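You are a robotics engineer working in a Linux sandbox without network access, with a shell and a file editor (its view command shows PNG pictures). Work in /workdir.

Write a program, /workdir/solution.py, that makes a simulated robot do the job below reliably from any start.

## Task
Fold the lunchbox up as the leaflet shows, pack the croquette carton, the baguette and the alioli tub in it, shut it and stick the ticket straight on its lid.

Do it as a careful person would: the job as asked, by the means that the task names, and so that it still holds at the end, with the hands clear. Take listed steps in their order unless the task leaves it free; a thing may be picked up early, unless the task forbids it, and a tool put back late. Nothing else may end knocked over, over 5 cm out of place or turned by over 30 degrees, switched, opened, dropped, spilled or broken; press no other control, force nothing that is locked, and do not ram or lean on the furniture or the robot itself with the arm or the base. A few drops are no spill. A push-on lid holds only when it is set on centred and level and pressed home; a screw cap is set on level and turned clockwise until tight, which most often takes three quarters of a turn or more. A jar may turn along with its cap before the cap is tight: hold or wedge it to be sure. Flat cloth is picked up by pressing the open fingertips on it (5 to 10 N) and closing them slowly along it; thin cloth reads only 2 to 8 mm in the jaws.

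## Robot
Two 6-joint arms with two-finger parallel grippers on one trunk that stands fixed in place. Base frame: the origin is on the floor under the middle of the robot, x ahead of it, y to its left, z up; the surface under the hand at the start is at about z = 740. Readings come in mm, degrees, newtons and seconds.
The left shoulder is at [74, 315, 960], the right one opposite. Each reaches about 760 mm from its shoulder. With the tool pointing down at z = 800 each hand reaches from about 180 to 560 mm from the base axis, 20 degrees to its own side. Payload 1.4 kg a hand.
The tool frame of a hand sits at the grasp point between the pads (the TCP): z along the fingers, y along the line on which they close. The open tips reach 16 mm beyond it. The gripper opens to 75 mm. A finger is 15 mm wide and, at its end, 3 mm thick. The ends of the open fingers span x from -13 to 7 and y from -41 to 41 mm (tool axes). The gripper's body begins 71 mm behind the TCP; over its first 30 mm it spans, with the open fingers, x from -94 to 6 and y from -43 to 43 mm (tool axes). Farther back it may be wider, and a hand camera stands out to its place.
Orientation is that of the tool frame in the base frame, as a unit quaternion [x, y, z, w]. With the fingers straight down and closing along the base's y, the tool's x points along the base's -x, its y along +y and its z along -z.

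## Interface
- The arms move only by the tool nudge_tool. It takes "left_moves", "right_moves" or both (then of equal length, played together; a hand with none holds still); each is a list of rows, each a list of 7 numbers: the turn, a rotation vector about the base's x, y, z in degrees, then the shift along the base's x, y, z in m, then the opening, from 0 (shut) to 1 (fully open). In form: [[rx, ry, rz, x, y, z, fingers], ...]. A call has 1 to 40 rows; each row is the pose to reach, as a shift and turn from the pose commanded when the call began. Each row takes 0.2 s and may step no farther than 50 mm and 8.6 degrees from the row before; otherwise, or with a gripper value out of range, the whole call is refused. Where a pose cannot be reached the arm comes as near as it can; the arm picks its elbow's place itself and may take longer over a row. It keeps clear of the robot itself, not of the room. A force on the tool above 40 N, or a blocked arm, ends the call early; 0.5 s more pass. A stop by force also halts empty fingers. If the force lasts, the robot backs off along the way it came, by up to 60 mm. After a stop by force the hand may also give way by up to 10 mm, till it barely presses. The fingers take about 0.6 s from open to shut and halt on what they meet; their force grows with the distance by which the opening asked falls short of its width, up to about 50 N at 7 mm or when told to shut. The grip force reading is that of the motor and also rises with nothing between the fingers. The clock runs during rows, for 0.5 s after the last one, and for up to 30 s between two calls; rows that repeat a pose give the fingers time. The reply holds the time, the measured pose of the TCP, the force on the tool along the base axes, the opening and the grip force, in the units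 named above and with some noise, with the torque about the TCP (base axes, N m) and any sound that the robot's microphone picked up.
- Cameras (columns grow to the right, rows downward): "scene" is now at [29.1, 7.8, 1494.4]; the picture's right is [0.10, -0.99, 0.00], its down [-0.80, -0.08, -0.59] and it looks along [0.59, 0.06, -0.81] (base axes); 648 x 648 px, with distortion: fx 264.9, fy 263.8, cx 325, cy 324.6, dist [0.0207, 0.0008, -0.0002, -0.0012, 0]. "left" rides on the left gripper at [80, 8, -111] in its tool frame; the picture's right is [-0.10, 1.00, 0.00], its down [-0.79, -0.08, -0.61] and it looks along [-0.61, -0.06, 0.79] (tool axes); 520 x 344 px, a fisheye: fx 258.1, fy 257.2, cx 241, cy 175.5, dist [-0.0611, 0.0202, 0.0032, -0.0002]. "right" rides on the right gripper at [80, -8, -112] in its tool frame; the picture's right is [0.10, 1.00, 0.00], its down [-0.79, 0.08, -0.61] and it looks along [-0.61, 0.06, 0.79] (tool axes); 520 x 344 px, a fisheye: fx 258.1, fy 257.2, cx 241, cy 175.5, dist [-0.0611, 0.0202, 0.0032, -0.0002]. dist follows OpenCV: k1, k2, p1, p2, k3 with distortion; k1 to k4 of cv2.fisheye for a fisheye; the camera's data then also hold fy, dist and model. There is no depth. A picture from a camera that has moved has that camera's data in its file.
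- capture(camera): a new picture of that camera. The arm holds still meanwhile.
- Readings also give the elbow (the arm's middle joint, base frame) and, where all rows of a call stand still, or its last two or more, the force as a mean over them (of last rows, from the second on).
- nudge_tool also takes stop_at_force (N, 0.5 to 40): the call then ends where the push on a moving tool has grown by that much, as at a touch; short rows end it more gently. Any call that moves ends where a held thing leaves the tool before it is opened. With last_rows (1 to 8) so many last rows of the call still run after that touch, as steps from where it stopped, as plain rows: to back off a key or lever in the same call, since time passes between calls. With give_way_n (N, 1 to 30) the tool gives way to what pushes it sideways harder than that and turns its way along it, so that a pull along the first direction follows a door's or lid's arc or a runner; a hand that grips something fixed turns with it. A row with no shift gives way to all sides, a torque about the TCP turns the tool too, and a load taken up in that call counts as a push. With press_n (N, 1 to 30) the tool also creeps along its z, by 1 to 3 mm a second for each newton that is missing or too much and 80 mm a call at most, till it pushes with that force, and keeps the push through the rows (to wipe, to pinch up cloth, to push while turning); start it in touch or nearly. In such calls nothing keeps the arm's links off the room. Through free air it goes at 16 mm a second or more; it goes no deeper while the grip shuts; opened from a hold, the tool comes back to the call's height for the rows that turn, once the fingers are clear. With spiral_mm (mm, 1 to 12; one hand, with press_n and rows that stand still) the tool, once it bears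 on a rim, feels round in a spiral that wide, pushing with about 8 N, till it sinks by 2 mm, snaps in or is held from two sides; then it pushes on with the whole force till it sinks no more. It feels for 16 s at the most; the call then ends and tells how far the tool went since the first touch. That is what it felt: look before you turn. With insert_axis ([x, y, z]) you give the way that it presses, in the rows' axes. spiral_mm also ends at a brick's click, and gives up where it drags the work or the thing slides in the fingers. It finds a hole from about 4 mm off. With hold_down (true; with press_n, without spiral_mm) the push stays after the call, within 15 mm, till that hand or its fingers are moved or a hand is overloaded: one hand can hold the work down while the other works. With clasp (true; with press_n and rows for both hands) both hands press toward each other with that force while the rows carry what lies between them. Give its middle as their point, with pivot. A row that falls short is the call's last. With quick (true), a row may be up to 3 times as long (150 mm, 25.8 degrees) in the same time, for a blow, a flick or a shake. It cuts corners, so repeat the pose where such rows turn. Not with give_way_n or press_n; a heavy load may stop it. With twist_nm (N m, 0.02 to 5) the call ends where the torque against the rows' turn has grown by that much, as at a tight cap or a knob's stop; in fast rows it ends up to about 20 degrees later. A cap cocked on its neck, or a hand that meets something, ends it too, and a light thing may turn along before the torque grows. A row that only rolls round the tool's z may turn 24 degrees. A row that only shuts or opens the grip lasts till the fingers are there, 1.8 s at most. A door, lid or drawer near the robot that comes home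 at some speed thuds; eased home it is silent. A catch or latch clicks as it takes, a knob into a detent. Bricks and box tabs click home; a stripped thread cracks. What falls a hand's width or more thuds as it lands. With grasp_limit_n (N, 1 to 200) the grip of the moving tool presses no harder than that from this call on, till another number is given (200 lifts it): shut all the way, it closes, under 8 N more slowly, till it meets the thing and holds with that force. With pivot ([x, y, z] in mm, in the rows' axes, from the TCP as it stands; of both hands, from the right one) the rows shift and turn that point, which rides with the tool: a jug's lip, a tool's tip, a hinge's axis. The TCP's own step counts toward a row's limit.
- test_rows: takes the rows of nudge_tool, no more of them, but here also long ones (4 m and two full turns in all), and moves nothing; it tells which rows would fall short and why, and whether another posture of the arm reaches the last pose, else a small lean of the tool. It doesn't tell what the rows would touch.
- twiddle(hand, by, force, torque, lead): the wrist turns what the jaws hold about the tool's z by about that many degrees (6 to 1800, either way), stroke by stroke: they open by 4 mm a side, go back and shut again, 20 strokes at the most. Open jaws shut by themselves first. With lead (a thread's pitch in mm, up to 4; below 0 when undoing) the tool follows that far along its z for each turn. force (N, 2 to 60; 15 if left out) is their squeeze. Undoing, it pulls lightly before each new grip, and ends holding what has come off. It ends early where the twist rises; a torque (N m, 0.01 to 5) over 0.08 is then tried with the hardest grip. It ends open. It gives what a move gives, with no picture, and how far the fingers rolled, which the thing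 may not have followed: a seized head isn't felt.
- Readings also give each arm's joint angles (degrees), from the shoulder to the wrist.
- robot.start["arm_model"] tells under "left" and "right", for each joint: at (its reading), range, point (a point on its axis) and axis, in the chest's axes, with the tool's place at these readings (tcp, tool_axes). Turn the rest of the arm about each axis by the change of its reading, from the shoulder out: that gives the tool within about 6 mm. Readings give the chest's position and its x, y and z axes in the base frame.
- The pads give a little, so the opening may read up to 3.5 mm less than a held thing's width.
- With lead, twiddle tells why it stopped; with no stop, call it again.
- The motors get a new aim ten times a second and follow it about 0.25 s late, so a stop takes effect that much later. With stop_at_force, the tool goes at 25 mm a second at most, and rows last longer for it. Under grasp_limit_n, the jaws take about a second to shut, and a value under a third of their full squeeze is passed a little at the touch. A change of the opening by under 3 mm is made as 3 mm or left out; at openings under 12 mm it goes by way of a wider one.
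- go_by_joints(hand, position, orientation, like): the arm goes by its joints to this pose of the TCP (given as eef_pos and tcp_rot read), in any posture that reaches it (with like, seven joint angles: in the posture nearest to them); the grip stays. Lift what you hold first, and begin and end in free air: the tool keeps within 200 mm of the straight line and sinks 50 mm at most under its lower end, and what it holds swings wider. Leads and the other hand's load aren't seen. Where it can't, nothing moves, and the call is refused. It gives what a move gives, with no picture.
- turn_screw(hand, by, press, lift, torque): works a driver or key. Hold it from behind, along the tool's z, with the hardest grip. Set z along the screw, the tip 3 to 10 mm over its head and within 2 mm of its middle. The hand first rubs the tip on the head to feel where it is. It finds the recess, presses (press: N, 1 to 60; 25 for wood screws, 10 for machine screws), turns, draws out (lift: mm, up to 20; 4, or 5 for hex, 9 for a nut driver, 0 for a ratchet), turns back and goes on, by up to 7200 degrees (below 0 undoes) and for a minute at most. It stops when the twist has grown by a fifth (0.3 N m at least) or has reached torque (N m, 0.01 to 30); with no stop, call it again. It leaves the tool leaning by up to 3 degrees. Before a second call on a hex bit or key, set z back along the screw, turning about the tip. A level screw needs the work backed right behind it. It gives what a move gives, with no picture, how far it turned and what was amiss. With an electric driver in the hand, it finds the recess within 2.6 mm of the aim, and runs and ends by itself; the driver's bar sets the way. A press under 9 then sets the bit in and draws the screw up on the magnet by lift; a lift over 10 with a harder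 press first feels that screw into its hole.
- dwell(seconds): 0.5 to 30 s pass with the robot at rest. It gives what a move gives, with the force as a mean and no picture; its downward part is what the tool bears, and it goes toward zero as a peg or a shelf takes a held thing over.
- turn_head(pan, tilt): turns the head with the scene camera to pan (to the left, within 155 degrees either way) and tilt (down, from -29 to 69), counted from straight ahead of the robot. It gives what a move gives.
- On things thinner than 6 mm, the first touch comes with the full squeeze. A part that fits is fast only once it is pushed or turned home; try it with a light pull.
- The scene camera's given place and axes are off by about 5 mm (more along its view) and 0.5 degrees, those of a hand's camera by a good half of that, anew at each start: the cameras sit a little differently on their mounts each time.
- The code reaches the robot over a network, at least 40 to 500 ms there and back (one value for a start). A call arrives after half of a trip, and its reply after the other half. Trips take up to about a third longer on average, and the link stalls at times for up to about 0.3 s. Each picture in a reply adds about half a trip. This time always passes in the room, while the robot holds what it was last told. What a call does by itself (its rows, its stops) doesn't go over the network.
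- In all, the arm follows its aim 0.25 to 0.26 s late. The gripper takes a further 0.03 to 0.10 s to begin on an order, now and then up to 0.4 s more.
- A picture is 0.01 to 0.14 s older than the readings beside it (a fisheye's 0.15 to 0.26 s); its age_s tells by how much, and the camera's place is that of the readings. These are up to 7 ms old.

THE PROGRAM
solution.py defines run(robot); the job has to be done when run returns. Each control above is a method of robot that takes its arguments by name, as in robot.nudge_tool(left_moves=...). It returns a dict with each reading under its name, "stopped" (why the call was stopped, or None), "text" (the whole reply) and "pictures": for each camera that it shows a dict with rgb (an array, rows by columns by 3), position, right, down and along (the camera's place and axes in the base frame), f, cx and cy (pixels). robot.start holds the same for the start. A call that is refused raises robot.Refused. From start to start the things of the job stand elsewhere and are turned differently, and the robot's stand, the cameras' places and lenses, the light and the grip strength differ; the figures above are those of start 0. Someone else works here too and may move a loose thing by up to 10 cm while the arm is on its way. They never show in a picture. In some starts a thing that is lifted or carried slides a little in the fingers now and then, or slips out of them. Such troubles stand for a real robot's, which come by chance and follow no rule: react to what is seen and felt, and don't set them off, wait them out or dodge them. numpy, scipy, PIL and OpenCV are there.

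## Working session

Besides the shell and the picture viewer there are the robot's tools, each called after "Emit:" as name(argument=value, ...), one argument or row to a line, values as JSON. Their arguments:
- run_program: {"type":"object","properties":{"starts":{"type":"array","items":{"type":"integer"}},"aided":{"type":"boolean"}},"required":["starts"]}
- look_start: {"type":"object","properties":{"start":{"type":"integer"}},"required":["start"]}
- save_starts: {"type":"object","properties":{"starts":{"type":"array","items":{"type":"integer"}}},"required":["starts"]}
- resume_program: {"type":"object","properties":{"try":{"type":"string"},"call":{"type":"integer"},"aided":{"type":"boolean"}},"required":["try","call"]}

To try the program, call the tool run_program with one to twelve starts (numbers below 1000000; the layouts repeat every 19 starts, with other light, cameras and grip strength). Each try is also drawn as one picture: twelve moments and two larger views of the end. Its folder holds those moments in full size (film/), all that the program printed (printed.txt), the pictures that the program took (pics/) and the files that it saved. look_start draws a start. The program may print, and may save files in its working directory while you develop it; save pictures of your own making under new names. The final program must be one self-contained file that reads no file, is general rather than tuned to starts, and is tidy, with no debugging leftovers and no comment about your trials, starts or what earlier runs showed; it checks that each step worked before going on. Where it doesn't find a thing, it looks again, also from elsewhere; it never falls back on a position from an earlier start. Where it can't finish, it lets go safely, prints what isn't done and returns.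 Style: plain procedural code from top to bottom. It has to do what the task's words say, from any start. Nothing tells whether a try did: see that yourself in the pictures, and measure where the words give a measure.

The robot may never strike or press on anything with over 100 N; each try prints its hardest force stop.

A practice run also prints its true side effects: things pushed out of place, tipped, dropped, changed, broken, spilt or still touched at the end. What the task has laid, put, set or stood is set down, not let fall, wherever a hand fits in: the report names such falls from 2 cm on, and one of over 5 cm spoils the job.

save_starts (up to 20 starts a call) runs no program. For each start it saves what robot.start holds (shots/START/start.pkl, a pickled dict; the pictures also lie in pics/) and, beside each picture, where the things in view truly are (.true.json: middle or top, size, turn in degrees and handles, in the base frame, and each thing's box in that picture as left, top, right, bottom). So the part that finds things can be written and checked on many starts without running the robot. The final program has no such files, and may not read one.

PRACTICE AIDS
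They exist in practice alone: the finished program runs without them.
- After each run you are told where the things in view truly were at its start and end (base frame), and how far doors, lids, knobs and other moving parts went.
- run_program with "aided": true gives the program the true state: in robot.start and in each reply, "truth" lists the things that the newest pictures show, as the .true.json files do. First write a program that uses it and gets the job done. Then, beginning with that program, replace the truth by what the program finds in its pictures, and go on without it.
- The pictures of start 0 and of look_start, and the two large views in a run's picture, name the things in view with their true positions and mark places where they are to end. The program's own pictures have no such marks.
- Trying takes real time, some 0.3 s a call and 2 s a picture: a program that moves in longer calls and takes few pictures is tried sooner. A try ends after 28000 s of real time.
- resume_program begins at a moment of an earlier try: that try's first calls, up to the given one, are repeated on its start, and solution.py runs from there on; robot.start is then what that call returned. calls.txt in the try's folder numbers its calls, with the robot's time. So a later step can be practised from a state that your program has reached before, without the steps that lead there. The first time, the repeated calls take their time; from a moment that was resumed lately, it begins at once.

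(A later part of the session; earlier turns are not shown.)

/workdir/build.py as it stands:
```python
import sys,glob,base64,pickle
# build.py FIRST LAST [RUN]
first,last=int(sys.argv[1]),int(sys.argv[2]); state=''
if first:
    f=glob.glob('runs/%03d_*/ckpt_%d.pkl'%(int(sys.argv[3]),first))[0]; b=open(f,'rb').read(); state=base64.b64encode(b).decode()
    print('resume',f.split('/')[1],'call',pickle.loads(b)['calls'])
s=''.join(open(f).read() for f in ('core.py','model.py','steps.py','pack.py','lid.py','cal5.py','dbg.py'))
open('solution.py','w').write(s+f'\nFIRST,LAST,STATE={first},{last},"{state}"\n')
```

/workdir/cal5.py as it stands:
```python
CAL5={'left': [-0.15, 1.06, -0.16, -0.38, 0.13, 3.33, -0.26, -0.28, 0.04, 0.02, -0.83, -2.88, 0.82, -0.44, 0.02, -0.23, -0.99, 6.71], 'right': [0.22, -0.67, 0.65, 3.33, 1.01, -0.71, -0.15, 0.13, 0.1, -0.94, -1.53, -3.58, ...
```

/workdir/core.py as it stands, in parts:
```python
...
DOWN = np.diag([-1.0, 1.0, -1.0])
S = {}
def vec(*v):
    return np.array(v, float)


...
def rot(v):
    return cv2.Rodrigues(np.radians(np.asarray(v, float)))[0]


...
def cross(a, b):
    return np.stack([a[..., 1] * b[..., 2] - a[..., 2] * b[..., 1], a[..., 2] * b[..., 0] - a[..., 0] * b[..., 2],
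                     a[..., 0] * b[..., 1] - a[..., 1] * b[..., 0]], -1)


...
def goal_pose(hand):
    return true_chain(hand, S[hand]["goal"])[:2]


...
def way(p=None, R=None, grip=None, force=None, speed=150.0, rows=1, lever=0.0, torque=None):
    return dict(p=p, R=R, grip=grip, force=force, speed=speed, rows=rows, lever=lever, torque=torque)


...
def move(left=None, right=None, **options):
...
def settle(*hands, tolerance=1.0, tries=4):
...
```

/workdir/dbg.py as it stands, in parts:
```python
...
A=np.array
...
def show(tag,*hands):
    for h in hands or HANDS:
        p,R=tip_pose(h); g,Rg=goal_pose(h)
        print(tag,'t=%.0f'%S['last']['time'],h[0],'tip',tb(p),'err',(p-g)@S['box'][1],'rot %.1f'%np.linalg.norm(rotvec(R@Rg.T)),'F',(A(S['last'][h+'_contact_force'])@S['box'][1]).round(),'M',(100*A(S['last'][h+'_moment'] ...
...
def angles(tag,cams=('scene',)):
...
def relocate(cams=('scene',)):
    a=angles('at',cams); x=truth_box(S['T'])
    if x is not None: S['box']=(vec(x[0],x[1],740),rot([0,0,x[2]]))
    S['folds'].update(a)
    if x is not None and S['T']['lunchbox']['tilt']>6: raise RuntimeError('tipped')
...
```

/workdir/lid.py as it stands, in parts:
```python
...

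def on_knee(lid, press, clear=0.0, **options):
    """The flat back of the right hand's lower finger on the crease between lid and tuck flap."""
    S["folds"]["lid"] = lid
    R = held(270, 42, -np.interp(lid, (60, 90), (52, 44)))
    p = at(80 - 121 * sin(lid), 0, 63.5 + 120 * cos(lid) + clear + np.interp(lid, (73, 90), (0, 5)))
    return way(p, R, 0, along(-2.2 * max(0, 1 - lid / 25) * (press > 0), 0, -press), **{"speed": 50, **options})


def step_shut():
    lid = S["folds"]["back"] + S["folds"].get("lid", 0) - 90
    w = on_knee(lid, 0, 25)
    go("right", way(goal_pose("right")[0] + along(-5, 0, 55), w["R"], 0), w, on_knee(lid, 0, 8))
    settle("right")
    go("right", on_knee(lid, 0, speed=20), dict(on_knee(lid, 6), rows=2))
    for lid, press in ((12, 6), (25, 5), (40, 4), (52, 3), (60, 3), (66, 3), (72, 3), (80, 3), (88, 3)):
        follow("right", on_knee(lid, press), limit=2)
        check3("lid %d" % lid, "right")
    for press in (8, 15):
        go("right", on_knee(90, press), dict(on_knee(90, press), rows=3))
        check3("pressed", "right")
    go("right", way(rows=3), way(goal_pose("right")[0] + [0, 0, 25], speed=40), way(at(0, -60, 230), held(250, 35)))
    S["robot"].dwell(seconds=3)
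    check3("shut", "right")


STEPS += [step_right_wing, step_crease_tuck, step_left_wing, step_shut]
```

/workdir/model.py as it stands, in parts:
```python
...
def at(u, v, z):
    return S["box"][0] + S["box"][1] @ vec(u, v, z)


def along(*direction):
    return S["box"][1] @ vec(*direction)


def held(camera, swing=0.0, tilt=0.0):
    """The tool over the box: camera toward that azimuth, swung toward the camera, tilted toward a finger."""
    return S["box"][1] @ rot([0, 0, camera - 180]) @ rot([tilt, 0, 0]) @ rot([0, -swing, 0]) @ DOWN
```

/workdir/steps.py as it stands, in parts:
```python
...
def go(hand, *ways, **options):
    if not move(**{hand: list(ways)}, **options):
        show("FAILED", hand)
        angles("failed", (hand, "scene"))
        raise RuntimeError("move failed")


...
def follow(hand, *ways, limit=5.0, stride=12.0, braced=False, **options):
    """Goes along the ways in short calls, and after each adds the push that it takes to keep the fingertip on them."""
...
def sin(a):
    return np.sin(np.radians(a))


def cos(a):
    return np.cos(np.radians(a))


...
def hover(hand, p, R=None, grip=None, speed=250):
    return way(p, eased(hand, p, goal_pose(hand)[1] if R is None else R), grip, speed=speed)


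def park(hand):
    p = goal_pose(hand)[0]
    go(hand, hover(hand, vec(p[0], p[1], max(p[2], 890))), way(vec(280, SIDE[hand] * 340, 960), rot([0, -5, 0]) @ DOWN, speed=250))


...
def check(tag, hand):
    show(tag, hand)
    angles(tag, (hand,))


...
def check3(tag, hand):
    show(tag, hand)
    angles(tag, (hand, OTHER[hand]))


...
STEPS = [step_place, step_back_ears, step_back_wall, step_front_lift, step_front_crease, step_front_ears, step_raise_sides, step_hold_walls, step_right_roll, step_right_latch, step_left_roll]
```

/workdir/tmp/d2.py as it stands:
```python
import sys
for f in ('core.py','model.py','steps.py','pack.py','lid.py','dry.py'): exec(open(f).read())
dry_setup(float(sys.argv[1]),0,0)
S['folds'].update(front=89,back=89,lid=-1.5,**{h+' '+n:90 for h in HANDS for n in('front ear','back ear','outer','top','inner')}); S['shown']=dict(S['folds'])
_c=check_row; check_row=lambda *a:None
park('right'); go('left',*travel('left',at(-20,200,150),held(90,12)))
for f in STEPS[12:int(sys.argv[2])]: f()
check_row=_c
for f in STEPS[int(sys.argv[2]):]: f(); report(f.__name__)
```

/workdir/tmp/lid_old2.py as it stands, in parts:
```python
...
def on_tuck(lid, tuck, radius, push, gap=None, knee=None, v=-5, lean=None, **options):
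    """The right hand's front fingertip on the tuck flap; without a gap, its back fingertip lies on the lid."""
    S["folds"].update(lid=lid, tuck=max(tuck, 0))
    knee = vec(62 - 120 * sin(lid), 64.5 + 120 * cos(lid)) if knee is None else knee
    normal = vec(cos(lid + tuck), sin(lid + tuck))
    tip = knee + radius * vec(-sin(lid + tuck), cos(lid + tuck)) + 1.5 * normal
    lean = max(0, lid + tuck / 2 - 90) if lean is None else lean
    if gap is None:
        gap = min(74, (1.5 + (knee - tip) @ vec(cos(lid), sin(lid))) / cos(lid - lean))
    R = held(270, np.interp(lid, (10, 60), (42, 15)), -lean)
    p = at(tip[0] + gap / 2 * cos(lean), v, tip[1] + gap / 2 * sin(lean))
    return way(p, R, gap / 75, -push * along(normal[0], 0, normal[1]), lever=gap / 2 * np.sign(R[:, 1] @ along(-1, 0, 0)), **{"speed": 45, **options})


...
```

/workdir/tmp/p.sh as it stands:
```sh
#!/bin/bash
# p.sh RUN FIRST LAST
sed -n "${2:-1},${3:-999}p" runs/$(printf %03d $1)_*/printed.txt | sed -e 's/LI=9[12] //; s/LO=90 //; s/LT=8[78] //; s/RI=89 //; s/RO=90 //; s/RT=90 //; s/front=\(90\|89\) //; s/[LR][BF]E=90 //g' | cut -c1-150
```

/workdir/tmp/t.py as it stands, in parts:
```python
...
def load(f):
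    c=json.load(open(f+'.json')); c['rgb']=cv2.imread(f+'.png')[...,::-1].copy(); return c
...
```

View /workdir/runs/062_start5/film.png

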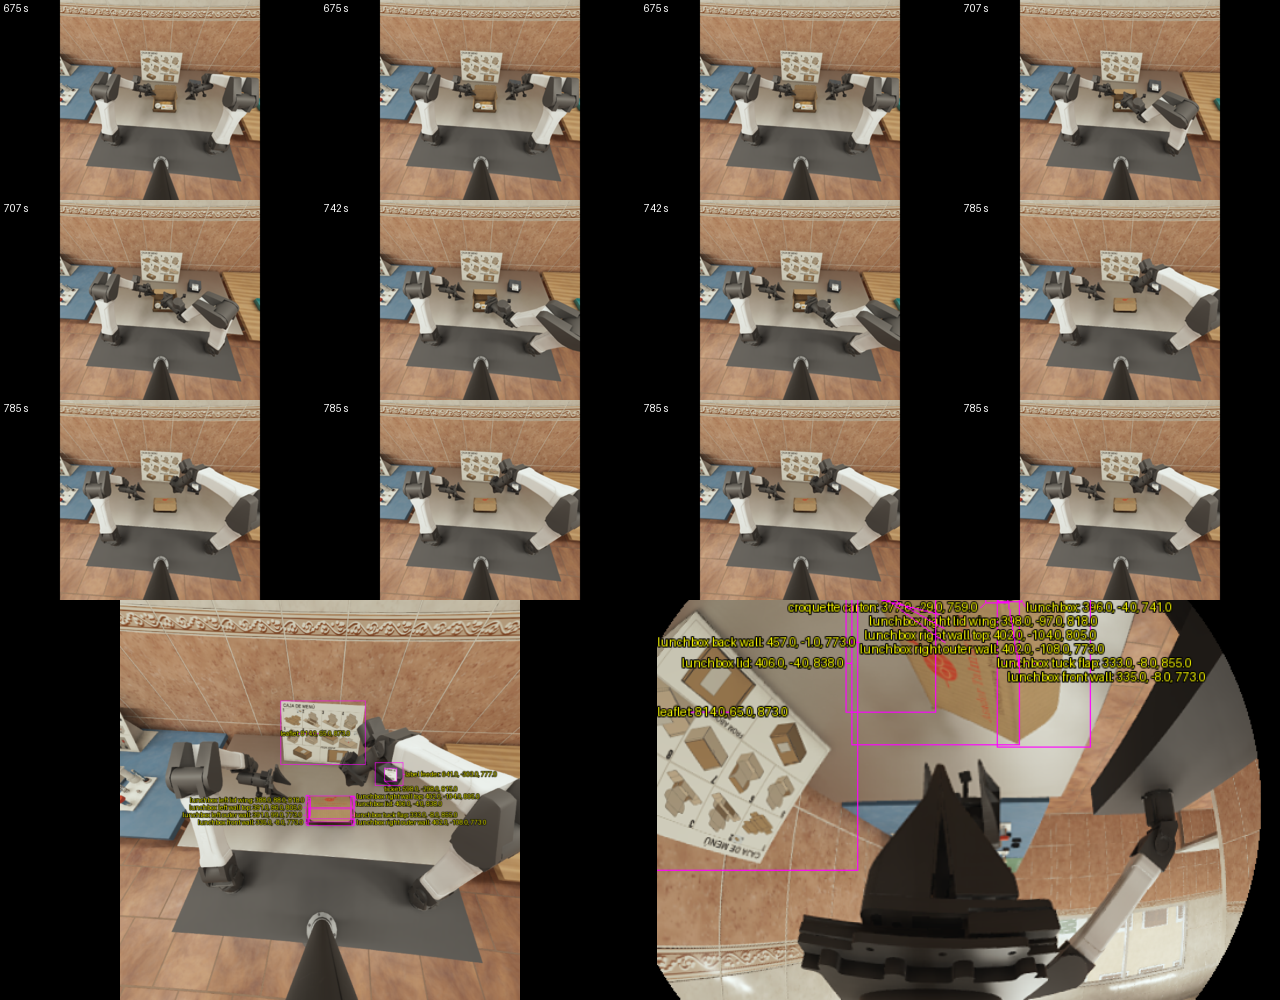

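```bash
cd /workdir
python3 - <<'E'
s=open('lid.py').read()
i=s.index('def on_knee(')
s=s[:i]+'''def on_corner(lid, tuck, radius=42.0, gap=None, **options):
    """The right hand astride the crease of the tuck flap: one fingertip on the flap, the other on the lid."""
    S["folds"].update(lid=lid, tuck=tuck)
    knee = vec(62 - 120 * sin(lid), 64.5 + 120 * cos(lid))
    normals = [vec(cos(angle), sin(angle)) for angle in (lid, lid + tuck)]
    tip = knee + radius * vec(-sin(lid + tuck), cos(lid + tuck)) + 1.5 * normals[1]
    lean = max(0, lid + tuck / 2 - 90)
    if gap is None:
        gap = (1.5 + (knee - tip) @ normals[0]) / cos(lid - lean)
    force = -min(3, lid / 6) * normals[0] - max(0, tuck - 88) / 7 * normals[1]
    p = at(tip[0] + gap / 2 * cos(lean), -5, tip[1] + gap / 2 * sin(lean))
    return way(p, held(270, np.interp(lid, (10, 60), (42, 15)), -lean), gap / 75, along(force[0], 0, force[1]), **{"speed": 50, **options})


def on_top(lid, press, gap=66.0, lean=20.0):
    """The right hand's back fingertip on the outside of the lid."""
    S["folds"].update(lid=lid, tuck=90)
    R = held(270, 15, -lean)
    p = at(62 - 95 * sin(lid), -5, 64.5 + 95 * cos(lid)) + 2 * along(cos(lid), 0, sin(lid)) - gap / 2 * along(cos(lean), 0, sin(lean))
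    return way(p, R, gap / 75, vec(0, 0, -press), speed=45, lever=gap / 2 * np.sign(R[:, 1] @ along(1, 0, 0)))


def step_shut():
    lid = S["folds"]["back"] + S["folds"].get("lid", 0) - 90
    w = on_corner(lid, 70, gap=60)
    go("right", way(goal_pose("right")[0] + along(-5, 0, 55), held(270, 42, -40), 0.8), way(w["p"] + [0, 0, 25], w["R"]), w)
    settle("right")
    follow("right", on_corner(lid, 90, gap=56), on_corner(lid, 105, gap=48), limit=2)
    check3("astride", "right")
    for lid, tuck, radius in ((8, 114, 42), (22, 115, 42), (36, 115, 42), (48, 115, 42), (57, 115, 42), (64, 113, 38), (70, 106, 31)):
        follow("right", on_corner(lid, tuck, radius), limit=2)
        check3("lid %d" % lid, "right")
    for lid, press in ((73, 3), (81, 3), (89, 3)):
        follow("right", on_top(lid, press), limit=3)
        check3("lid %d" % lid, "right")
    for press in (8, 15):
        go("right", on_top(90, press), dict(on_top(90, press), rows=3))
        check3("pressed", "right")
    go("right", way(rows=3), way(goal_pose("right")[0] + [0, 0, 25], speed=40), way(at(0, -60, 230), held(250, 35)))
    S["robot"].dwell(seconds=3)
    check3("shut", "right")


STEPS += [step_right_wing, step_crease_tuck, step_left_wing, step_shut]
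'''
open('lid.py','w').write(s)
E
python3 tmp/d2.py 398 15; python3 build.py 15 15 62
```

```text
== step_shut t=165 r:[ 27  -7  65 -40  54 -69]..[ 56  34 150  59 107 -35]
     right lid 0 finger [ 29.  -5. 162.]
     right tuck 2 finger [ 29.  -5. 162.]
resume 062_start5 call 667
```

Emit:
resume_program(
  try="062_start5",
  call=667,
  aided=true,
)

```text
start 5: the program crashed; ended at 774 s after 41 calls; force stops 0; side effects: menu box lid is still touched; menu box flap is still touched; picture: runs/063_start5/film.png
truly, at the start (base frame, mm): lunchbox middle [352.0, 15.0, 741.0], turned -94.0 degrees; croquette carton middle [649.0, 225.0, 756.0], turned -86.0 degrees; lunchbox inside top [356.0, 14.0, 743.0], turned -94.0 degrees; baguette middle [661.0, 354.0, 755.0], turned 151.0 degrees; alioli tub middle [465.0, 390.0, 762.0], turned 42.0 degrees; ticket middle [598.0, -298.0, 815.0], turned -98.0 degrees; lunchbox left inner wall middle [365.0, 218.0, 741.0], turned to 0.0 degrees (shut 90.0, open 0.0); lunchbox right front ear middle [252.0, -107.0, 741.0], turned to -0.0 degrees (shut 90.0, open 0.0); lunchbox left wall top middle [363.0, 184.0, 741.0], turned to 0.0 degrees (shut 90.0, open 0.0); lunchbox left outer wall middle [361.0, 149.0, 741.0], turned to 0.0 degrees (shut 90.0, open 0.0); lunchbox front wall middle [260.0, 21.0, 741.0], turned to 0.0 degrees (shut 90.0, open 0.0); lunchbox right outer wall middle [343.0, -120.0, 741.0], turned to 0.0 degrees (shut 90.0, open 0.0); lunchbox right wall top middle [341.0, -155.0, 741.0], turned to 0.0 degrees (shut 90.0, open 0.0); lunchbox left back ear middle [452.0, 136.0, 741.0], turned to 0.0 degrees (shut 90.0, open 0.0); lunchbox left front ear middle [269.0,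 148.0, 741.0], turned to -0.0 degrees (shut 90.0, open 0.0); lunchbox right inner wall middle [339.0, -189.0, 741.0], turned to 0.0 degrees (shut 90.0, open 0.0)
truly, at the end (base frame, mm): lunchbox middle [348.0, 3.0, 741.0], turned -86.0 degrees; croquette carton middle [333.0, -23.0, 759.0], turned -86.0 degrees; lunchbox inside top [352.0, 3.0, 743.0], turned -86.0 degrees; alioli tub middle [332.0, 64.0, 765.0], turned -56.0 degrees; ticket middle [598.0, -298.0, 815.0], turned -98.0 degrees; lunchbox lid middle [377.0, 5.0, 856.0], turned to 30.4 degrees (shut 90.0, open 0.0); lunchbox tuck flap middle [341.0, 3.0, 879.0], turned to 138.2 degrees (shut 90.0, open 0.0); lunchbox right lid wing middle [364.0, -90.0, 844.0], turned to 85.1 degrees (shut 90.0, open 0.0); lunchbox back wall middle [409.0, 8.0, 773.0], turned to 91.2 degrees (shut 90.0, open 0.0); lunchbox right wall top middle [356.0, -97.0, 805.0], turned to 90.0 degrees (shut 90.0, open 0.0); lunchbox front wall middle [287.0, -2.0, 773.0], turned to 89.5 degrees (shut 90.0, open 0.0); lunchbox left lid wing middle [349.0, 97.0, 844.0], turned to 85.3 degrees (shut 90.0, open 0.0); lunchbox right outer wall middle [356.0, -100.0, 773.0], turned to 89.6 degrees (shut 90.0, open 0.0); lunchbox right front ear middle [322.0, -99.0, 772.0], turned to 89.5 degrees (shut 90.0, open 0.0); lunchbox left wall top middle [341.0, 103.0, 805.0], turned to 88.3 degrees (shut 90.0, open 0.0); lunchbox left inner wall middle [341.0, 99.0, 774.0], turned to 91.4 degrees (shut 90.0, open 0.0)
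truly, parts that move: lunchbox left inner wall turns from 90 (shut) to 0 (open) degrees: 0 at the start, 0 to 92.4 on the way, 91.4 at the end; lunchbox right front ear turns from 90 (shut) to 0 (open) degrees: -0 at the start, -0 to 89.5 on the way, 89.5 at the end; lunchbox left wall top turns from 90 (shut) to 0 (open) degrees: 0 at the start, 0 to 88.4 on the way, 88.3 at the end; lunchbox left outer wall turns from 90 (shut) to 0 (open) degrees: 0 at the start, 0 to 89.6 on the way, 89.6 at the end; lunchbox front wall turns from 90 (shut) to 0 (open) degrees: 0 at the start, 0 to 89.5 on the way, 89.5 at the end; lunchbox right outer wall turns from 90 (shut) to 0 (open) degrees: 0 at the start, 0 to 89.6 on the way, 89.6 at the end; lunchbox right wall top turns from 90 (shut) to 0 (open) degrees: 0 at the start, 0 to 90 on the way, 90 at the end; lunchbox left back ear turns from 90 (shut) to 0 (open) degrees: 0 at the start, 0 to 0 on the way, 0 at the end
1.5] err [-4.9 -4.  -5. ] rot 1.6 F [2. 2. 1.] M [0. 1. 2.] gap 48.0
  ## astride #679 [399.8   1.2   3.3]  back=90 LI=92 LO=90 LT=87 LW=82 lid=1 RBE=90 RT=90 RW=78 tuck=115
lid 8 t=757 r tip [ 33.7  -9.6 160.6] err [ 4.4 -4.6 -1.7] rot 0.6 F [ 2. -2.  1.] M [1. 3. 4.] gap 39.6
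  ## lid 8 #684 [399.8   1.2   3.3]  back=90 LI=92 LO=90 LT=87 LW=82 lid=5 RBE=90 RT=90 RW=78 tuck=125
lid 22 t=761 r tip [ 12.1  -3.2 147.2] err [3.1 1.8 1.1] rot 1.3 F [5. 0. 2.] M [ 1. -2.  5.] gap 42.0
  ## lid 22 #689 [394.7   3.    3.8]  back=91 front=90 LI=92 LO=90 LT=87 LW=82 lid=14 RT=90 RW=78 tuck=127
lid 36 t=765 r tip [ -0.9  -4.2 126.4] err [ 5.5  0.8 -0.6] rot 1.3 F [3. 1. 5.] M [ 3. -6. -1.] gap 49.2
  ## lid 36 #694 [392.7   2.2   3.2]  back=91 front=90 LI=92 LO=90 LT=87 LW=82 lid=25 RT=90 RW=81 tuck=132
lid 48 t=768 r tip [ -9.8  -4.6 113.9] err [8.2 0.4 2.4] rot 1.5 F [1. 1. 5.] M [-2. -4.  2.] gap 46.5
  ## lid 48 #698 [377.8   2.    2.8]  back=91 front=90 LO=90 LT=87 LW=81 lid=22 RO=90 RT=90 RW=79 tuck=132
lid 57 t=770 r tip [-13.1  -4.4 102.8] err [11.2  0.6  4.4] rot 1.9 F [3. 0. 5.] M [5. 1. 5.] gap 46.8
  ## lid 57 #702 [372.4   1.5   2.4]  back=91 front=90 LT=87 LW=81 lid=25 RFE=90 RO=90 RT=90 RW=81 tuck=127
lid 64 t=772 r tip [-24.1  -2.1  94.4] err [6.1 2.9 3.9] rot 1.0 F [2. 0. 4.] M [ 5. 18.  2.] gap 44.1
  ## lid 64 #705 [353.7   3.8   2.9]  back=91 front=90 LT=88 LW=82 lid=26 RFE=90 RO=90 RT=90 RW=82 tuck=130
   >> 773.4 stopped in row 2 (right hand): the held thing left the tool; the commanded pose is now the measured one
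FAILED t=773 r tip [-28.6  -3.8  92.6] err [0. 0. 0.] rot 0.0 F [0. 0. 2.] M [-17.  14.  -1.] gap 38.4
  ## failed #708 [348.3   3.    4.4]  back=91 front=90 LT=88 LW=85 lid=30 RFE=90 RI=89 RO=90 RT=90 RW=85 tuck=138
Traceback (most recent call last):
  File "solution.py", line 1138, in run
    STEPS[i]()
    ~~~~~~~~^^
  File "solution.py", line 1071, in step_shut
    follow("right", on_corner(lid, tuck, radius), limit=2)
    ~~~~~~^^^^^^^^^^^^^^^^^^^^^^^^^^^^^^^^^^^^^^^^^^^^^^^^
  File "solution.py", line 329, in follow
    go(hand, part, dict(part, rows=1), **options)
    ~~^^^^^^^^^^^^^^^^^^^^^^^^^^^^^^^^^^^^^^^^^^^
  File "solution.py", line 307, in go
    raise RuntimeError("move failed")
RuntimeError: move failed
```

```bash
cd /workdir
python3 - <<'E'
s=open('lid.py').read()
i=s.index('def step_shut(')
s=s[:i]+'''def on_knee(lid, press, clear=0.0, **options):
    """The flat back of the right hand's lower finger on the crease between lid and tuck flap."""
    S["folds"]["lid"] = lid
    p = at(80 - 121 * sin(lid), 0, 63.5 + 120 * cos(lid) + clear + np.interp(lid, (73, 90), (0, 5)))
    return way(p, held(270, 42, -52), 0, along(-2.2 * max(0, 1 - lid / 25) * (press > 0), 0, -press), **{"speed": 50, **options})


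def step_lower_lid():
    lid = S["folds"]["back"] + S["folds"].get("lid", 0) - 90
    w = on_knee(lid, 0, 25)
    go("right", way(goal_pose("right")[0] + along(-5, 0, 55), w["R"], 0), w, on_knee(lid, 0, 8))
    settle("right")
    go("right", on_knee(lid, 0, speed=20), dict(on_knee(lid, 5), rows=2))
    for lid, press in ((12, 5), (25, 4.5), (40, 4), (60, 3), (81, 3.5)):
        follow("right", on_knee(lid, press), limit=2, stride=20)
        check("lid %d" % lid, "right")
    go("right", on_knee(60, 0.5), on_knee(45, 0, 20))
    relocate(("right", "left"))


def step_shut():
    lid = S["folds"]["back"] + S["folds"].get("lid", 0) - 90
    w = on_corner(lid, 80, gap=70, lean=lid - 32)
    go("right", way(w["p"] + along(-15, 0, 50), w["R"], 0.93), way(w["p"] + along(-8, 0, 25)))
    settle("right")
    go("right", w)
    check3("astride", "right")
    for lid, tuck, radius in ((lid + 2, 100, 42), (max(lid + 3, 54), 112, 42), (59, 113, 42), (64, 112, 38), (70, 106, 31)):
        follow("right", on_corner(lid, tuck, radius), limit=2)
        check3("lid %d" % lid, "right")
    for lid, press in ((73, 3), (81, 3), (89, 3)):
        follow("right", on_top(lid, press), limit=3)
        check3("lid %d" % lid, "right")
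    for press in (8, 15):
        go("right", on_top(90, press), dict(on_top(90, press), rows=3))
        check3("pressed", "right")
    go("right", way(rows=3), way(goal_pose("right")[0] + [0, 0, 25], speed=40), way(at(0, -60, 230), held(250, 35)))
    S["robot"].dwell(seconds=3)
    check3("shut", "right")


STEPS += [step_right_wing, step_crease_tuck, step_left_wing, step_lower_lid, step_shut]
'''
s=s.replace('radius=42.0, gap=None, **options):\n    """The right hand astride','radius=42.0, gap=None, lean=None, **options):\n    """The right hand astride').replace('    lean = max(0, lid + tuck / 2 - 90)\n','    lean = max(0, lid + tuck / 2 - 90) if lean is None else lean\n')
s=s.replace('force = -min(3, lid / 6) * normals[0] - max(0, tuck - 88) / 7 * normals[1]','force = -max(0, lid - 45) / 10 * normals[0] - max(0, tuck - 88) / 12 * normals[1]')
s=s.replace('held(270, np.interp(lid, (10, 60), (42, 15)), -lean), gap / 75, along(force','held(270, 18, -lean), gap / 75, along(force')
open('lid.py','w').write(s)
s=open('steps.py').read()
s=s.replace('''    if not move(**{hand: list(ways)}, **options):
        show("FAILED", hand)''','''    if not move(**{hand: list(ways)}, **options) and not ("left the tool" in S["last"]["text"] and move(**{hand: list(ways[-1:])}, **options)):
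        show("FAILED", hand)''')
open('steps.py','w').write(s)
E
python3 tmp/d2.py 398 15; python3 build.py 15 16 62
```

```text
== step_lower_lid t=146 r:[ 36 -10 122 -59  78 -69]..[ 52  24 152 -12  92 -61]
     right lid 0 finger [ 85.  -0. 183.]
     right tuck 0 finger [ 85.  -0. 183.]
== step_shut t=179 r:[ 29   4  92 -20  68 -61]..[ 55  29 138  48 104 -35]
     right lid 4 finger [-28.  -5.  93.]
     right tuck 7 finger [-28.  -5.  93.]
resume 062_start5 call 667
```

Emit:
resume_program(
  try="062_start5",
  call=667,
  aided=true,
)

```text
start 5: the program ran to its end; ended at 803 s after 74 calls; force stops 0; side effects: none; picture: runs/064_start5/film.png
truly, at the start (base frame, mm): lunchbox middle [352.0, 15.0, 741.0], turned -94.0 degrees; croquette carton middle [649.0, 225.0, 756.0], turned -86.0 degrees; lunchbox inside top [356.0, 14.0, 743.0], turned -94.0 degrees; baguette middle [661.0, 354.0, 755.0], turned 151.0 degrees; alioli tub middle [465.0, 390.0, 762.0], turned 42.0 degrees; ticket middle [598.0, -298.0, 815.0], turned -98.0 degrees; lunchbox left inner wall middle [365.0, 218.0, 741.0], turned to 0.0 degrees (shut 90.0, open 0.0); lunchbox right front ear middle [252.0, -107.0, 741.0], turned to -0.0 degrees (shut 90.0, open 0.0); lunchbox left wall top middle [363.0, 184.0, 741.0], turned to 0.0 degrees (shut 90.0, open 0.0); lunchbox left outer wall middle [361.0, 149.0, 741.0], turned to 0.0 degrees (shut 90.0, open 0.0); lunchbox front wall middle [260.0, 21.0, 741.0], turned to 0.0 degrees (shut 90.0, open 0.0); lunchbox right outer wall middle [343.0, -120.0, 741.0], turned to 0.0 degrees (shut 90.0, open 0.0); lunchbox right wall top middle [341.0, -155.0, 741.0], turned to 0.0 degrees (shut 90.0, open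 0.0); lunchbox left back ear middle [452.0, 136.0, 741.0], turned to 0.0 degrees (shut 90.0, open 0.0); lunchbox left front ear middle [269.0, 148.0, 741.0], turned to -0.0 degrees (shut 90.0, open 0.0); lunchbox right inner wall middle [339.0, -189.0, 741.0], turned to 0.0 degrees (shut 90.0, open 0.0)
truly, at the end (base frame, mm): ticket middle [598.0, -298.0, 815.0], turned -98.0 degrees; lunchbox left wall top middle [394.0, 99.0, 805.0], turned to 87.8 degrees (shut 90.0, open 0.0); lunchbox left outer wall middle [394.0, 102.0, 773.0], turned to 89.6 degrees (shut 90.0, open 0.0); lunchbox left inner wall middle [394.0, 95.0, 774.0], turned to 91.5 degrees (shut 90.0, open 0.0); lunchbox right wall top middle [397.0, -101.0, 805.0], turned to 90.0 degrees (shut 90.0, open 0.0); lunchbox lid middle [396.0, -1.0, 802.0], turned to 91.0 degrees (shut 90.0, open 0.0); lunchbox right lid wing middle [397.0, -94.0, 779.0], turned to 89.0 degrees (shut 90.0, open 0.0); lunchbox back wall middle [457.0, 0.0, 773.0], turned to 91.1 degrees (shut 90.0, open 0.0); lunchbox right inner wall middle [397.0, -98.0, 773.0], turned to 89.4 degrees (shut 90.0, open 0.0); lunchbox right outer wall middle [397.0, -105.0, 773.0], turned to 89.6 degrees (shut 90.0, open 0.0); lunchbox front wall middle [334.0, -2.0, 773.0], turned to 89.2 degrees (shut 90.0, open 0.0); lunchbox tuck flap middle [337.0, -2.0, 772.0], turned to 88.7 degrees (shut 90.0, open 0.0); leaflet middle [814.0, 65.0, 873.0], turned -92.0 degrees; label feeder middle [641.0, -303.0, 777.0], turned -98.0 degrees
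truly, parts that move: lunchbox left inner wall turns from 90 (shut) to 0 (open) degrees: 0 at the start, 0 to 92.4 on the way, 91.5 at the end; lunchbox right front ear turns from 90 (shut) to 0 (open) degrees: -0 at the start, -0 to 89.5 on the way, 89.5 at the end; lunchbox left wall top turns from 90 (shut) to 0 (open) degrees: 0 at the start, 0 to 87.9 on the way, 87.8 at the end; lunchbox left outer wall turns from 90 (shut) to 0 (open) degrees: 0 at the start, 0 to 89.6 on the way, 89.6 at the end; lunchbox front wall turns from 90 (shut) to 0 (open) degrees: 0 at the start, 0 to 89.6 on the way, 89.2 at the end; lunchbox right outer wall turns from 90 (shut) to 0 (open) degrees: 0 at the start, 0 to 89.6 on the way, 89.6 at the end; lunchbox right wall top turns from 90 (shut) to 0 (open) degrees: 0 at the start, 0 to 90 on the way, 90 at the end; lunchbox left back ear turns from 90 (shut) to 0 (open) degrees: 0 at the start, 0 to 89.6 on the way, 89.6 at the end
] M [-2. -2. -4.] gap 56.1
  ## lid 48 #704 [396.6   0.    1.9]  back=91 front=90 LI=92 LO=90 LT=88 LW=88 lid=48 RFE=90 RO=90 RT=90 RW=88 tuck=97
lid 54 t=779 r tip [-22.4  -5.  102.1] err [ 1.1  0.  -1. ] rot 0.4 F [ 0.  0. -0.] M [-5. 10.  7.] gap 49.2
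  ## lid 54 #708 [401.8   1.2   2.2]  back=91 front=90 LI=92 LO=90 LT=88 LW=88 lid=56 RFE=90 RO=90 RT=90 RW=88 tuck=108
lid 59 t=781 r tip [-25.   -4.5  94.4] err [ 1.2  0.5 -1.1] rot 0.4 F [1. 1. 1.] M [-2.  4.  2.] gap 49.2
  ## lid 59 #711 [401.8   1.2   2.2]  back=91 front=90 LI=92 LO=90 LT=88 LW=88 lid=61 RFE=90 RO=90 RT=90 RW=88 tuck=109
lid 64 t=782 r tip [-29.   -4.6  91. ] err [1.6 0.4 0.5] rot 0.3 F [ 1. -0.  0.] M [ 2. -2.  0.] gap 46.2
  ## lid 64 #714 [401.8   1.    2.1]  back=91 front=90 LI=92 LO=90 LT=88 LW=88 lid=64 RFE=90 RO=90 RT=90 RW=88 tuck=109
lid 70 t=784 r tip [-39.5  -5.9  82.5] err [-1.7 -0.9 -3.1] rot 1.4 F [2. 1. 0.] M [-2. -3.  7.] gap 37.8
  ## lid 70 #717 [398.4  -0.4   1.3]  back=91 front=90 LO=90 LT=88 LW=89 lid=72 RFE=90 RI=89 RO=90 RT=90 RW=89 tuck=106
lid 73 t=787 r tip [-61.3  -7.5  82.3] err [-2.  -2.5 -0.6] rot 0.5 F [1. 0. 2.] M [ -0. -13.   0.] gap 66.6
  ## lid 73 #722 [395.6  -1.    0.9]  front=90 LI=92 LO=90 LT=88 LW=89 lid=72 RFE=90 RI=89 RO=90 RT=90 RW=89 tuck=102
lid 81 t=790 r tip [-66.4  -7.4  65.8] err [-3.8 -2.4 -4.2] rot 1.4 F [2. 0. 3.] M [-10.  -8.   3.] gap 66.3
  ## lid 81 #726 [395.6  -1.    0.9]  front=90 LI=92 LO=90 LT=88 LW=89 lid=82 RFE=90 RI=89 RO=90 RT=90 RW=89 tuck=97
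lid 89 t=792 r tip [-65.4  -7.   59.7] err [-1.4 -2.   2.8] rot 0.8 F [-0. -1.  1.] M [-12.  -7.  -1.] gap 66.3
  ## lid 89 #730 [395.6  -1.    0.9]  front=89 LI=92 LO=90 LT=88 LW=89 lid=86 RFE=90 RI=89 RO=90 RT=90 RW=89 tuck=93
pressed t=794 r tip [-68.2  -7.   50.2] err [-4.2 -2.  -5. ] rot 1.5 F [1. 0. 7.] M [-10. -23.   5.] gap 66.6
  ## pressed #733 [395.6  -1.    0.9]  front=89 LI=92 LO=90 LT=88 LW=89 lid=91 RFE=90 RI=89 RO=90 RT=90 RW=89 tuck=89
pressed t=795 r tip [-70.9  -7.9  47.8] err [-6.8 -2.9 -7.4] rot 2.0 F [ 0.  0. 16.] M [-13. -53.   4.] gap 66.9
  ## pressed #736 [395.6  -1.    0.9]  front=89 LI=92 LO=90 LT=88 LW=89 lid=91 RFE=90 RI=89 RO=90 RT=90 RW=89 tuck=89
shut t=799 r tip [ 10.1 -59.7 235.6] err [10.1  0.3  5.6] rot 3.0 F [-2. -1. -1.] M [ 2. -4.  0.] gap 66.3
  ## shut #740 [395.6  -1.    0.9]  back=91 front=89 LI=92 LO=90 LT=88 LW=89 lid=91 RO=90 RT=90 RW=89 tuck=89
  ## at #741   back=91 front=89 LI=92 LO=90 LT=88 lid=91 RI=89 RO=90 RT=90 RW=89 tuck=89
```

```bash
cd /workdir && tmp/p.sh 64 1 24; grep -n heard runs/064*/printed.txt
```

```text
===== 15 step_lower_lid call 667
  ## at #668 [399.9   1.    3.2]  LW=82 lid=-1 RW=78 tuck=83
lid 12 t=752 r tip [ 53.2   3.1 177.2] err [-1.6  3.1 -3.7] rot 1.2 F [ 1. -2.  6.] M [-15.   8.   5.] gap 0.0
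  ## lid 12 #674 [399.8   1.2   3.3]  back=91 LW=82 lid=10 RW=78 tuck=88
lid 25 t=754 r tip [ 26.8   0.8 168.1] err [-2.   0.8 -4.2] rot 0.9 F [1. 2. 5.] M [-7.  1. -3.] gap 0.0
  ## lid 25 #677 [399.8   1.2   3.3]  back=91 LW=82 lid=23 RW=80 tuck=86
lid 40 t=756 r tip [ 10.   -0.7 164.7] err [ 7.8 -0.7  9.2] rot 2.5 F [-0. -1.  7.] M [-16.   9.  -3.] gap 0.0
  ## lid 40 #680 [392.9  -2.    1.7]  back=91 LW=84 lid=28 RW=83 tuck=86
lid 60 t=760 r tip [-26.6  -1.2 118.4] err [-1.8 -1.2 -5.1] rot 1.4 F [1. 2. 5.] M [-6.  5.  1.] gap 0.0
  ## lid 60 #684 [395.6  -0.    2. ]  back=91 LW=88 lid=59 RW=88 tuck=86
lid 81 t=764 r tip [-37.5  -2.1  84.4] err [ 2.  -2.1 -0.3] rot 0.3 F [2. 0. 4.] M [-3. -3.  0.] gap 0.0
  ## lid 81 #688 [395.6   0.    1.9]  back=91 LW=89 lid=79 RW=89 tuck=80
  ## at #691 [395.6  -0.    2. ]  back=91 LW=88 lid=45 RW=88 tuck=79
===== 16 step_shut call 691
  ## at #692 [395.6   0.    1.9]  back=91 LW=88 lid=45 RW=88 tuck=79
astride t=773 r tip [-27.9  -7.9 131.1] err [-2.7 -2.9 -1.7] rot 1.1 F [-0.  1.  3.] M [-5.  2. -4.] gap 69.9
  ## astride #699 [395.6   0.    1.9]  back=91 LW=88 lid=45 RW=88 tuck=81
lid 48 t=776 r tip [-24.7  -6.8 115.4] err [-1.9 -1.8  1.5] rot 0.5 F [-3. -2.  0.] M [-2. -2. -4.] gap 56.1
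  ## lid 48 #704 [396.6   0.    1.9]  back=91 LW=88 lid=48 RW=88 tuck=97
lid 54 t=779 r tip [-22.4  -5.  102.1] err [ 1.1  0.  -1. ] rot 0.4 F [ 0.  0. -0.] M [-5. 10.  7.] gap 49.2
  ## lid 54 #708 [401.8   1.2   2.2]  back=91 LW=88 lid=56 RW=88 tuck=108
lid 59 t=781 r tip [-25.   -4.5  94.4] err [ 1.2  0.5 -1.1] rot 0.4 F [1. 1. 1.] M [-2.  4.  2.] gap 49.2
  ## lid 59 #711 [401.8   1.2   2.2]  back=91 LW=88 lid=61 RW=88 tuck=109
lid 64 t=782 r tip [-29.   -4.6  91. ] err [1.6 0.4 0.5] rot 0.3 F [ 1. -0.  0.] M [ 2. -2.  0.] gap 46.2
```

View /workdir/runs/064_start5/film.png

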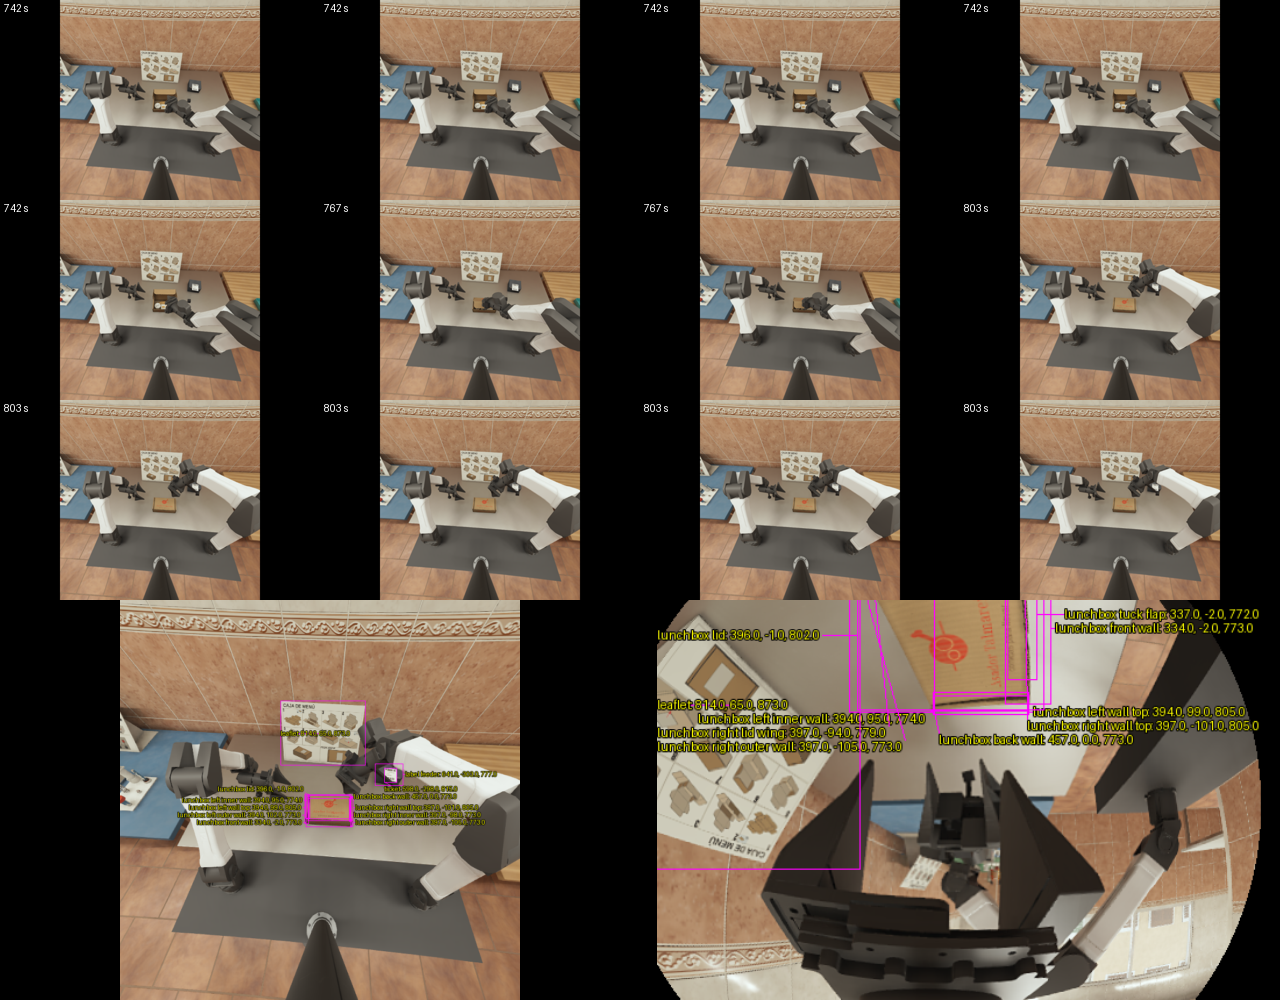

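```bash
cd /workdir && python3 - <<'E'
import json,glob
for n in range(19):
    T=json.load(open(glob.glob(f'shots/{n}/pics/*scene.true.json')[0]))
    T=T if isinstance(T,list) else T.get('things',T)
    if n==0: print([ (t['name']) for t in T]); print([t for t in T if t['name'] in('ticket','label feeder','leaflet')])
    d={t['name']:t for t in T}
    print(n,*[(k,[round(x) for x in d[k].get('centre',d[k].get('top'))],round(d[k]['yaw'])) for k in ('lunchbox','ticket','label feeder','leaflet') if k in d])
E
cat > ticket.py <<'E'


def step_see_ticket():
    import PIL.Image
    angles('t',('scene',))
    print(S['T']['ticket'])
    t=A(S['T']['ticket']['centre'],float); d=vec(cos(S['T']['ticket']['yaw']+90),sin(S['T']['ticket']['yaw']+90),0)
    park('left')
    for k,(back,side,up,pitch,az) in enumerate(((110,0,60,40,180),(90,0,20,70,180),(60,60,20,65,120))):
        p=t-back*d+side*np.cross([0,0,1],d)+[0,0,up]
        R=rot([0,0,S['T']['ticket']['yaw']+90+az-180])@rot([0,-pitch,0])@DOWN
        go('right',hover('right',p+[0,0,60],R,1),way(p,R))
        angles('look',('right',)); print([S['T'][n] for n in S['T'] if 'lunch' not in n])


STEPS += [step_see_ticket]
E
sed -i "s/'lid.py','cal5.py'/'lid.py','ticket.py','cal5.py'/" build.py; python3 build.py 17 17 64
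```

```text
['lunchbox', 'croquette carton', 'lunchbox inside', 'baguette', 'alioli tub', 'ticket', 'lunchbox right front ear', 'lunchbox front wall', 'lunchbox right outer wall', 'lunchbox right wall top', 'lunchbox right inner wall', 'lunchbox right back ear', 'lunchbox back wall', 'lunchbox left front ear', 'lunchbox left outer wall', 'lunchbox left wall top']
[{'name': 'ticket', 'centre': [498.0, -266.0, 815.0], 'size': [60.0, 80.0, 0.0], 'yaw': -70.0, 'tilt': 0, 'foot_top_z': [815.0, 816.0], 'box': [420, 330, 450, 353]}]
0 ('lunchbox', [313, 19, 741], -72) ('ticket', [498, -266, 815], -70)
1 ('lunchbox', [303, 20, 741], -99) ('ticket', [371, -409, 815], -100)
2 ('lunchbox', [408, 12, 741], -111) ('ticket', [731, -395, 815], -125)
3 ('lunchbox', [347, 22, 741], -98) ('ticket', [405, -327, 815], -75)
4 ('lunchbox', [444, -32, 741], -69) ('ticket', [428, -394, 815], -93) ('label feeder', [471, -396, 777], -93)
5 ('lunchbox', [352, 15, 741], -94) ('ticket', [598, -298, 815], -98)
6 ('lunchbox', [313, -139, 741], -78) ('ticket', [395, -450, 815], -113)
7 ('lunchbox', [400, -27, 741], -106) ('ticket', [486, -320, 815], -81)
8 ('lunchbox', [432, -19, 741], -64) ('ticket', [652, -394, 815], -103)
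9 ('lunchbox', [322, -9, 741], -73) ('ticket', [533, -311, 815], -74)
10 ('lunchbox', [305, 19, 741], -100) ('ticket', [360, -396, 815], -82)
11 ('lunchbox', [245, -22, 741], -99) ('ticket', [513, -351, 815], -51)
12 ('lunchbox', [314, -50, 741], -73) ('ticket', [552, -406, 815], -118)
13 ('lunchbox', [439, -112, 741], -116) ('ticket', [528, -492, 815], -66)
14 ('lunchbox', [315, -8, 741], -85) ('ticket', [523, -338, 815], -83)
15 ('lunchbox', [376, -50, 741], -106) ('ticket', [568, -440, 815], -108)
16 ('lunchbox', [255, -33, 741], -77) ('ticket', [374, -455, 815], -85)
17 ('lunchbox', [341, 74, 741], -118) ('ticket', [442, -407, 815], -53)
18 ('lunchbox', [356, -50, 741], -95) ('ticket', [438, -430, 815], -116)
resume 064_start5 call 740
```

Emit:
resume_program(
  try="064_start5",
  call=740,
  aided=true,
)

```text
start 5: the program ran to its end; ended at 817 s after 10 calls; force stops 0; side effects: menu box back is still touched; picture: runs/065_start5/film.png
truly, at the start (base frame, mm): lunchbox middle [352.0, 15.0, 741.0], turned -94.0 degrees; croquette carton middle [649.0, 225.0, 756.0], turned -86.0 degrees; lunchbox inside top [356.0, 14.0, 743.0], turned -94.0 degrees; baguette middle [661.0, 354.0, 755.0], turned 151.0 degrees; alioli tub middle [465.0, 390.0, 762.0], turned 42.0 degrees; ticket middle [598.0, -298.0, 815.0], turned -98.0 degrees; lunchbox left inner wall middle [365.0, 218.0, 741.0], turned to 0.0 degrees (shut 90.0, open 0.0); lunchbox right front ear middle [252.0, -107.0, 741.0], turned to -0.0 degrees (shut 90.0, open 0.0); lunchbox left wall top middle [363.0, 184.0, 741.0], turned to 0.0 degrees (shut 90.0, open 0.0); lunchbox left outer wall middle [361.0, 149.0, 741.0], turned to 0.0 degrees (shut 90.0, open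 0.0); lunchbox front wall middle [260.0, 21.0, 741.0], turned to 0.0 degrees (shut 90.0, open 0.0); lunchbox right outer wall middle [343.0, -120.0, 741.0], turned to 0.0 degrees (shut 90.0, open 0.0); lunchbox right wall top middle [341.0, -155.0, 741.0], turned to 0.0 degrees (shut 90.0, open 0.0); lunchbox left back ear middle [452.0, 136.0, 741.0], turned to 0.0 degrees (shut 90.0, open 0.0); lunchbox left front ear middle [269.0, 148.0, 741.0], turned to -0.0 degrees (shut 90.0, open 0.0); lunchbox right inner wall middle [339.0, -189.0, 741.0], turned to 0.0 degrees (shut 90.0, open 0.0)
truly, at the end (base frame, mm): ticket middle [598.0, -298.0, 815.0], turned -98.0 degrees; label feeder middle [641.0, -303.0, 777.0], turned -98.0 degrees; lunchbox right wall top middle [397.0, -101.0, 805.0], turned to 90.0 degrees (shut 90.0, open 0.0); lunchbox right outer wall middle [397.0, -105.0, 773.0], turned to 89.6 degrees (shut 90.0, open 0.0); lunchbox right inner wall middle [397.0, -98.0, 774.0], turned to 89.4 degrees (shut 90.0, open 0.0); lunchbox back wall middle [457.0, 0.0, 773.0], turned to 91.1 degrees (shut 90.0, open 0.0); lunchbox lid middle [396.0, -1.0, 802.0], turned to 91.0 degrees (shut 90.0, open 0.0); lunchbox front wall middle [334.0, -2.0, 773.0], turned to 89.2 degrees (shut 90.0, open 0.0); lunchbox left wall top middle [394.0, 99.0, 805.0], turned to 87.8 degrees (shut 90.0, open 0.0); lunchbox left outer wall middle [394.0, 102.0, 773.0], turned to 89.6 degrees (shut 90.0, open 0.0); lunchbox left inner wall middle [394.0, 95.0, 774.0], turned to 91.5 degrees (shut 90.0, open 0.0); leaflet middle [814.0, 65.0, 873.0], turned -92.0 degrees
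truly, parts that move: lunchbox left inner wall turns from 90 (shut) to 0 (open) degrees: 0 at the start, 0 to 92.4 on the way, 91.5 at the end; lunchbox right front ear turns from 90 (shut) to 0 (open) degrees: -0 at the start, -0 to 89.5 on the way, 89.5 at the end; lunchbox left wall top turns from 90 (shut) to 0 (open) degrees: 0 at the start, 0 to 87.9 on the way, 87.8 at the end; lunchbox left outer wall turns from 90 (shut) to 0 (open) degrees: 0 at the start, 0 to 89.6 on the way, 89.6 at the end; lunchbox front wall turns from 90 (shut) to 0 (open) degrees: 0 at the start, 0 to 89.6 on the way, 89.2 at the end; lunchbox right outer wall turns from 90 (shut) to 0 (open) degrees: 0 at the start, 0 to 89.6 on the way, 89.6 at the end; lunchbox right wall top turns from 90 (shut) to 0 (open) degrees: 0 at the start, 0 to 90 on the way, 90 at the end; lunchbox left back ear turns from 90 (shut) to 0 (open) degrees: 0 at the start, 0 to 89.6 on the way, 89.6 at the end
===== 17 step_see_ticket call 740
  ## at #741 [395.8  -1.1   1. ]  back=91 LBE=90 LFE=90 LI=92 LO=90 LT=88 LW=89 lid=91 RT=90 RW=89
  ## t #742 [395.8  -1.1   1. ]  back=91 LBE=90 LFE=90 LI=92 LO=90 LT=88 LW=89 lid=91 RT=90 RW=89
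{'name': 'ticket', 'centre': [598.0, -298.0, 815.0], 'size': [60.0, 80.0, 0.0], 'yaw': -98.0, 'tilt': 0, 'foot_top_z': [815.0, 816.0]}
  ## look #745   back=91 front=89 LI=92 LO=90 LT=88 lid=91 RI=89 RO=90 RT=90 RW=89
[{'name': 'ticket', 'centre': [598.0, -298.0, 815.0], 'size': [60.0, 80.0, 0.0], 'yaw': -98.0, 'tilt': 0, 'foot_top_z': [815.0, 816.0]}, {'name': 'label feeder', 'centre': [641.0, -303.0, 777.0], 'size': [120.0, 118.0, 75.0], 'yaw': -98.0, 'tilt': 0, 'foot_top_z': [740.0, 815.0]}]
  ## look #747   back=91 front=89 LI=92 LO=90 LT=88 lid=91 RI=89 RO=90 RT=90
[{'name': 'ticket', 'centre': [598.0, -298.0, 815.0], 'size': [60.0, 80.0, 0.0], 'yaw': -98.0, 'tilt': 0, 'foot_top_z': [815.0, 816.0]}, {'name': 'label feeder', 'centre': [641.0, -303.0, 777.0], 'size': [120.0, 118.0, 75.0], 'yaw': -98.0, 'tilt': 0, 'foot_top_z': [740.0, 815.0]}]
  ## look #749   back=91 front=89 LI=92 LO=90 LT=88 lid=91 RI=89 RO=90 RT=90
[{'name': 'ticket', 'centre': [598.0, -298.0, 815.0], 'size': [60.0, 80.0, 0.0], 'yaw': -98.0, 'tilt': 0, 'foot_top_z': [815.0, 816.0]}, {'name': 'label feeder', 'centre': [641.0, -303.0, 777.0], 'size': [120.0, 118.0, 75.0], 'yaw': -98.0, 'tilt': 0, 'foot_top_z': [740.0, 815.0]}, {'name': 'leaflet', 'centre': [814.0, 65.0, 873.0], 'size': [420.0, 193.0, 265.0], 'yaw': -92.0, 'tilt': 0, 'foot_top_z': [740.0, 1005.0]}]
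  ## at #750   back=91 front=89 LI=92 LO=90 LT=88 lid=91 RI=89 RO=90 RT=90
```

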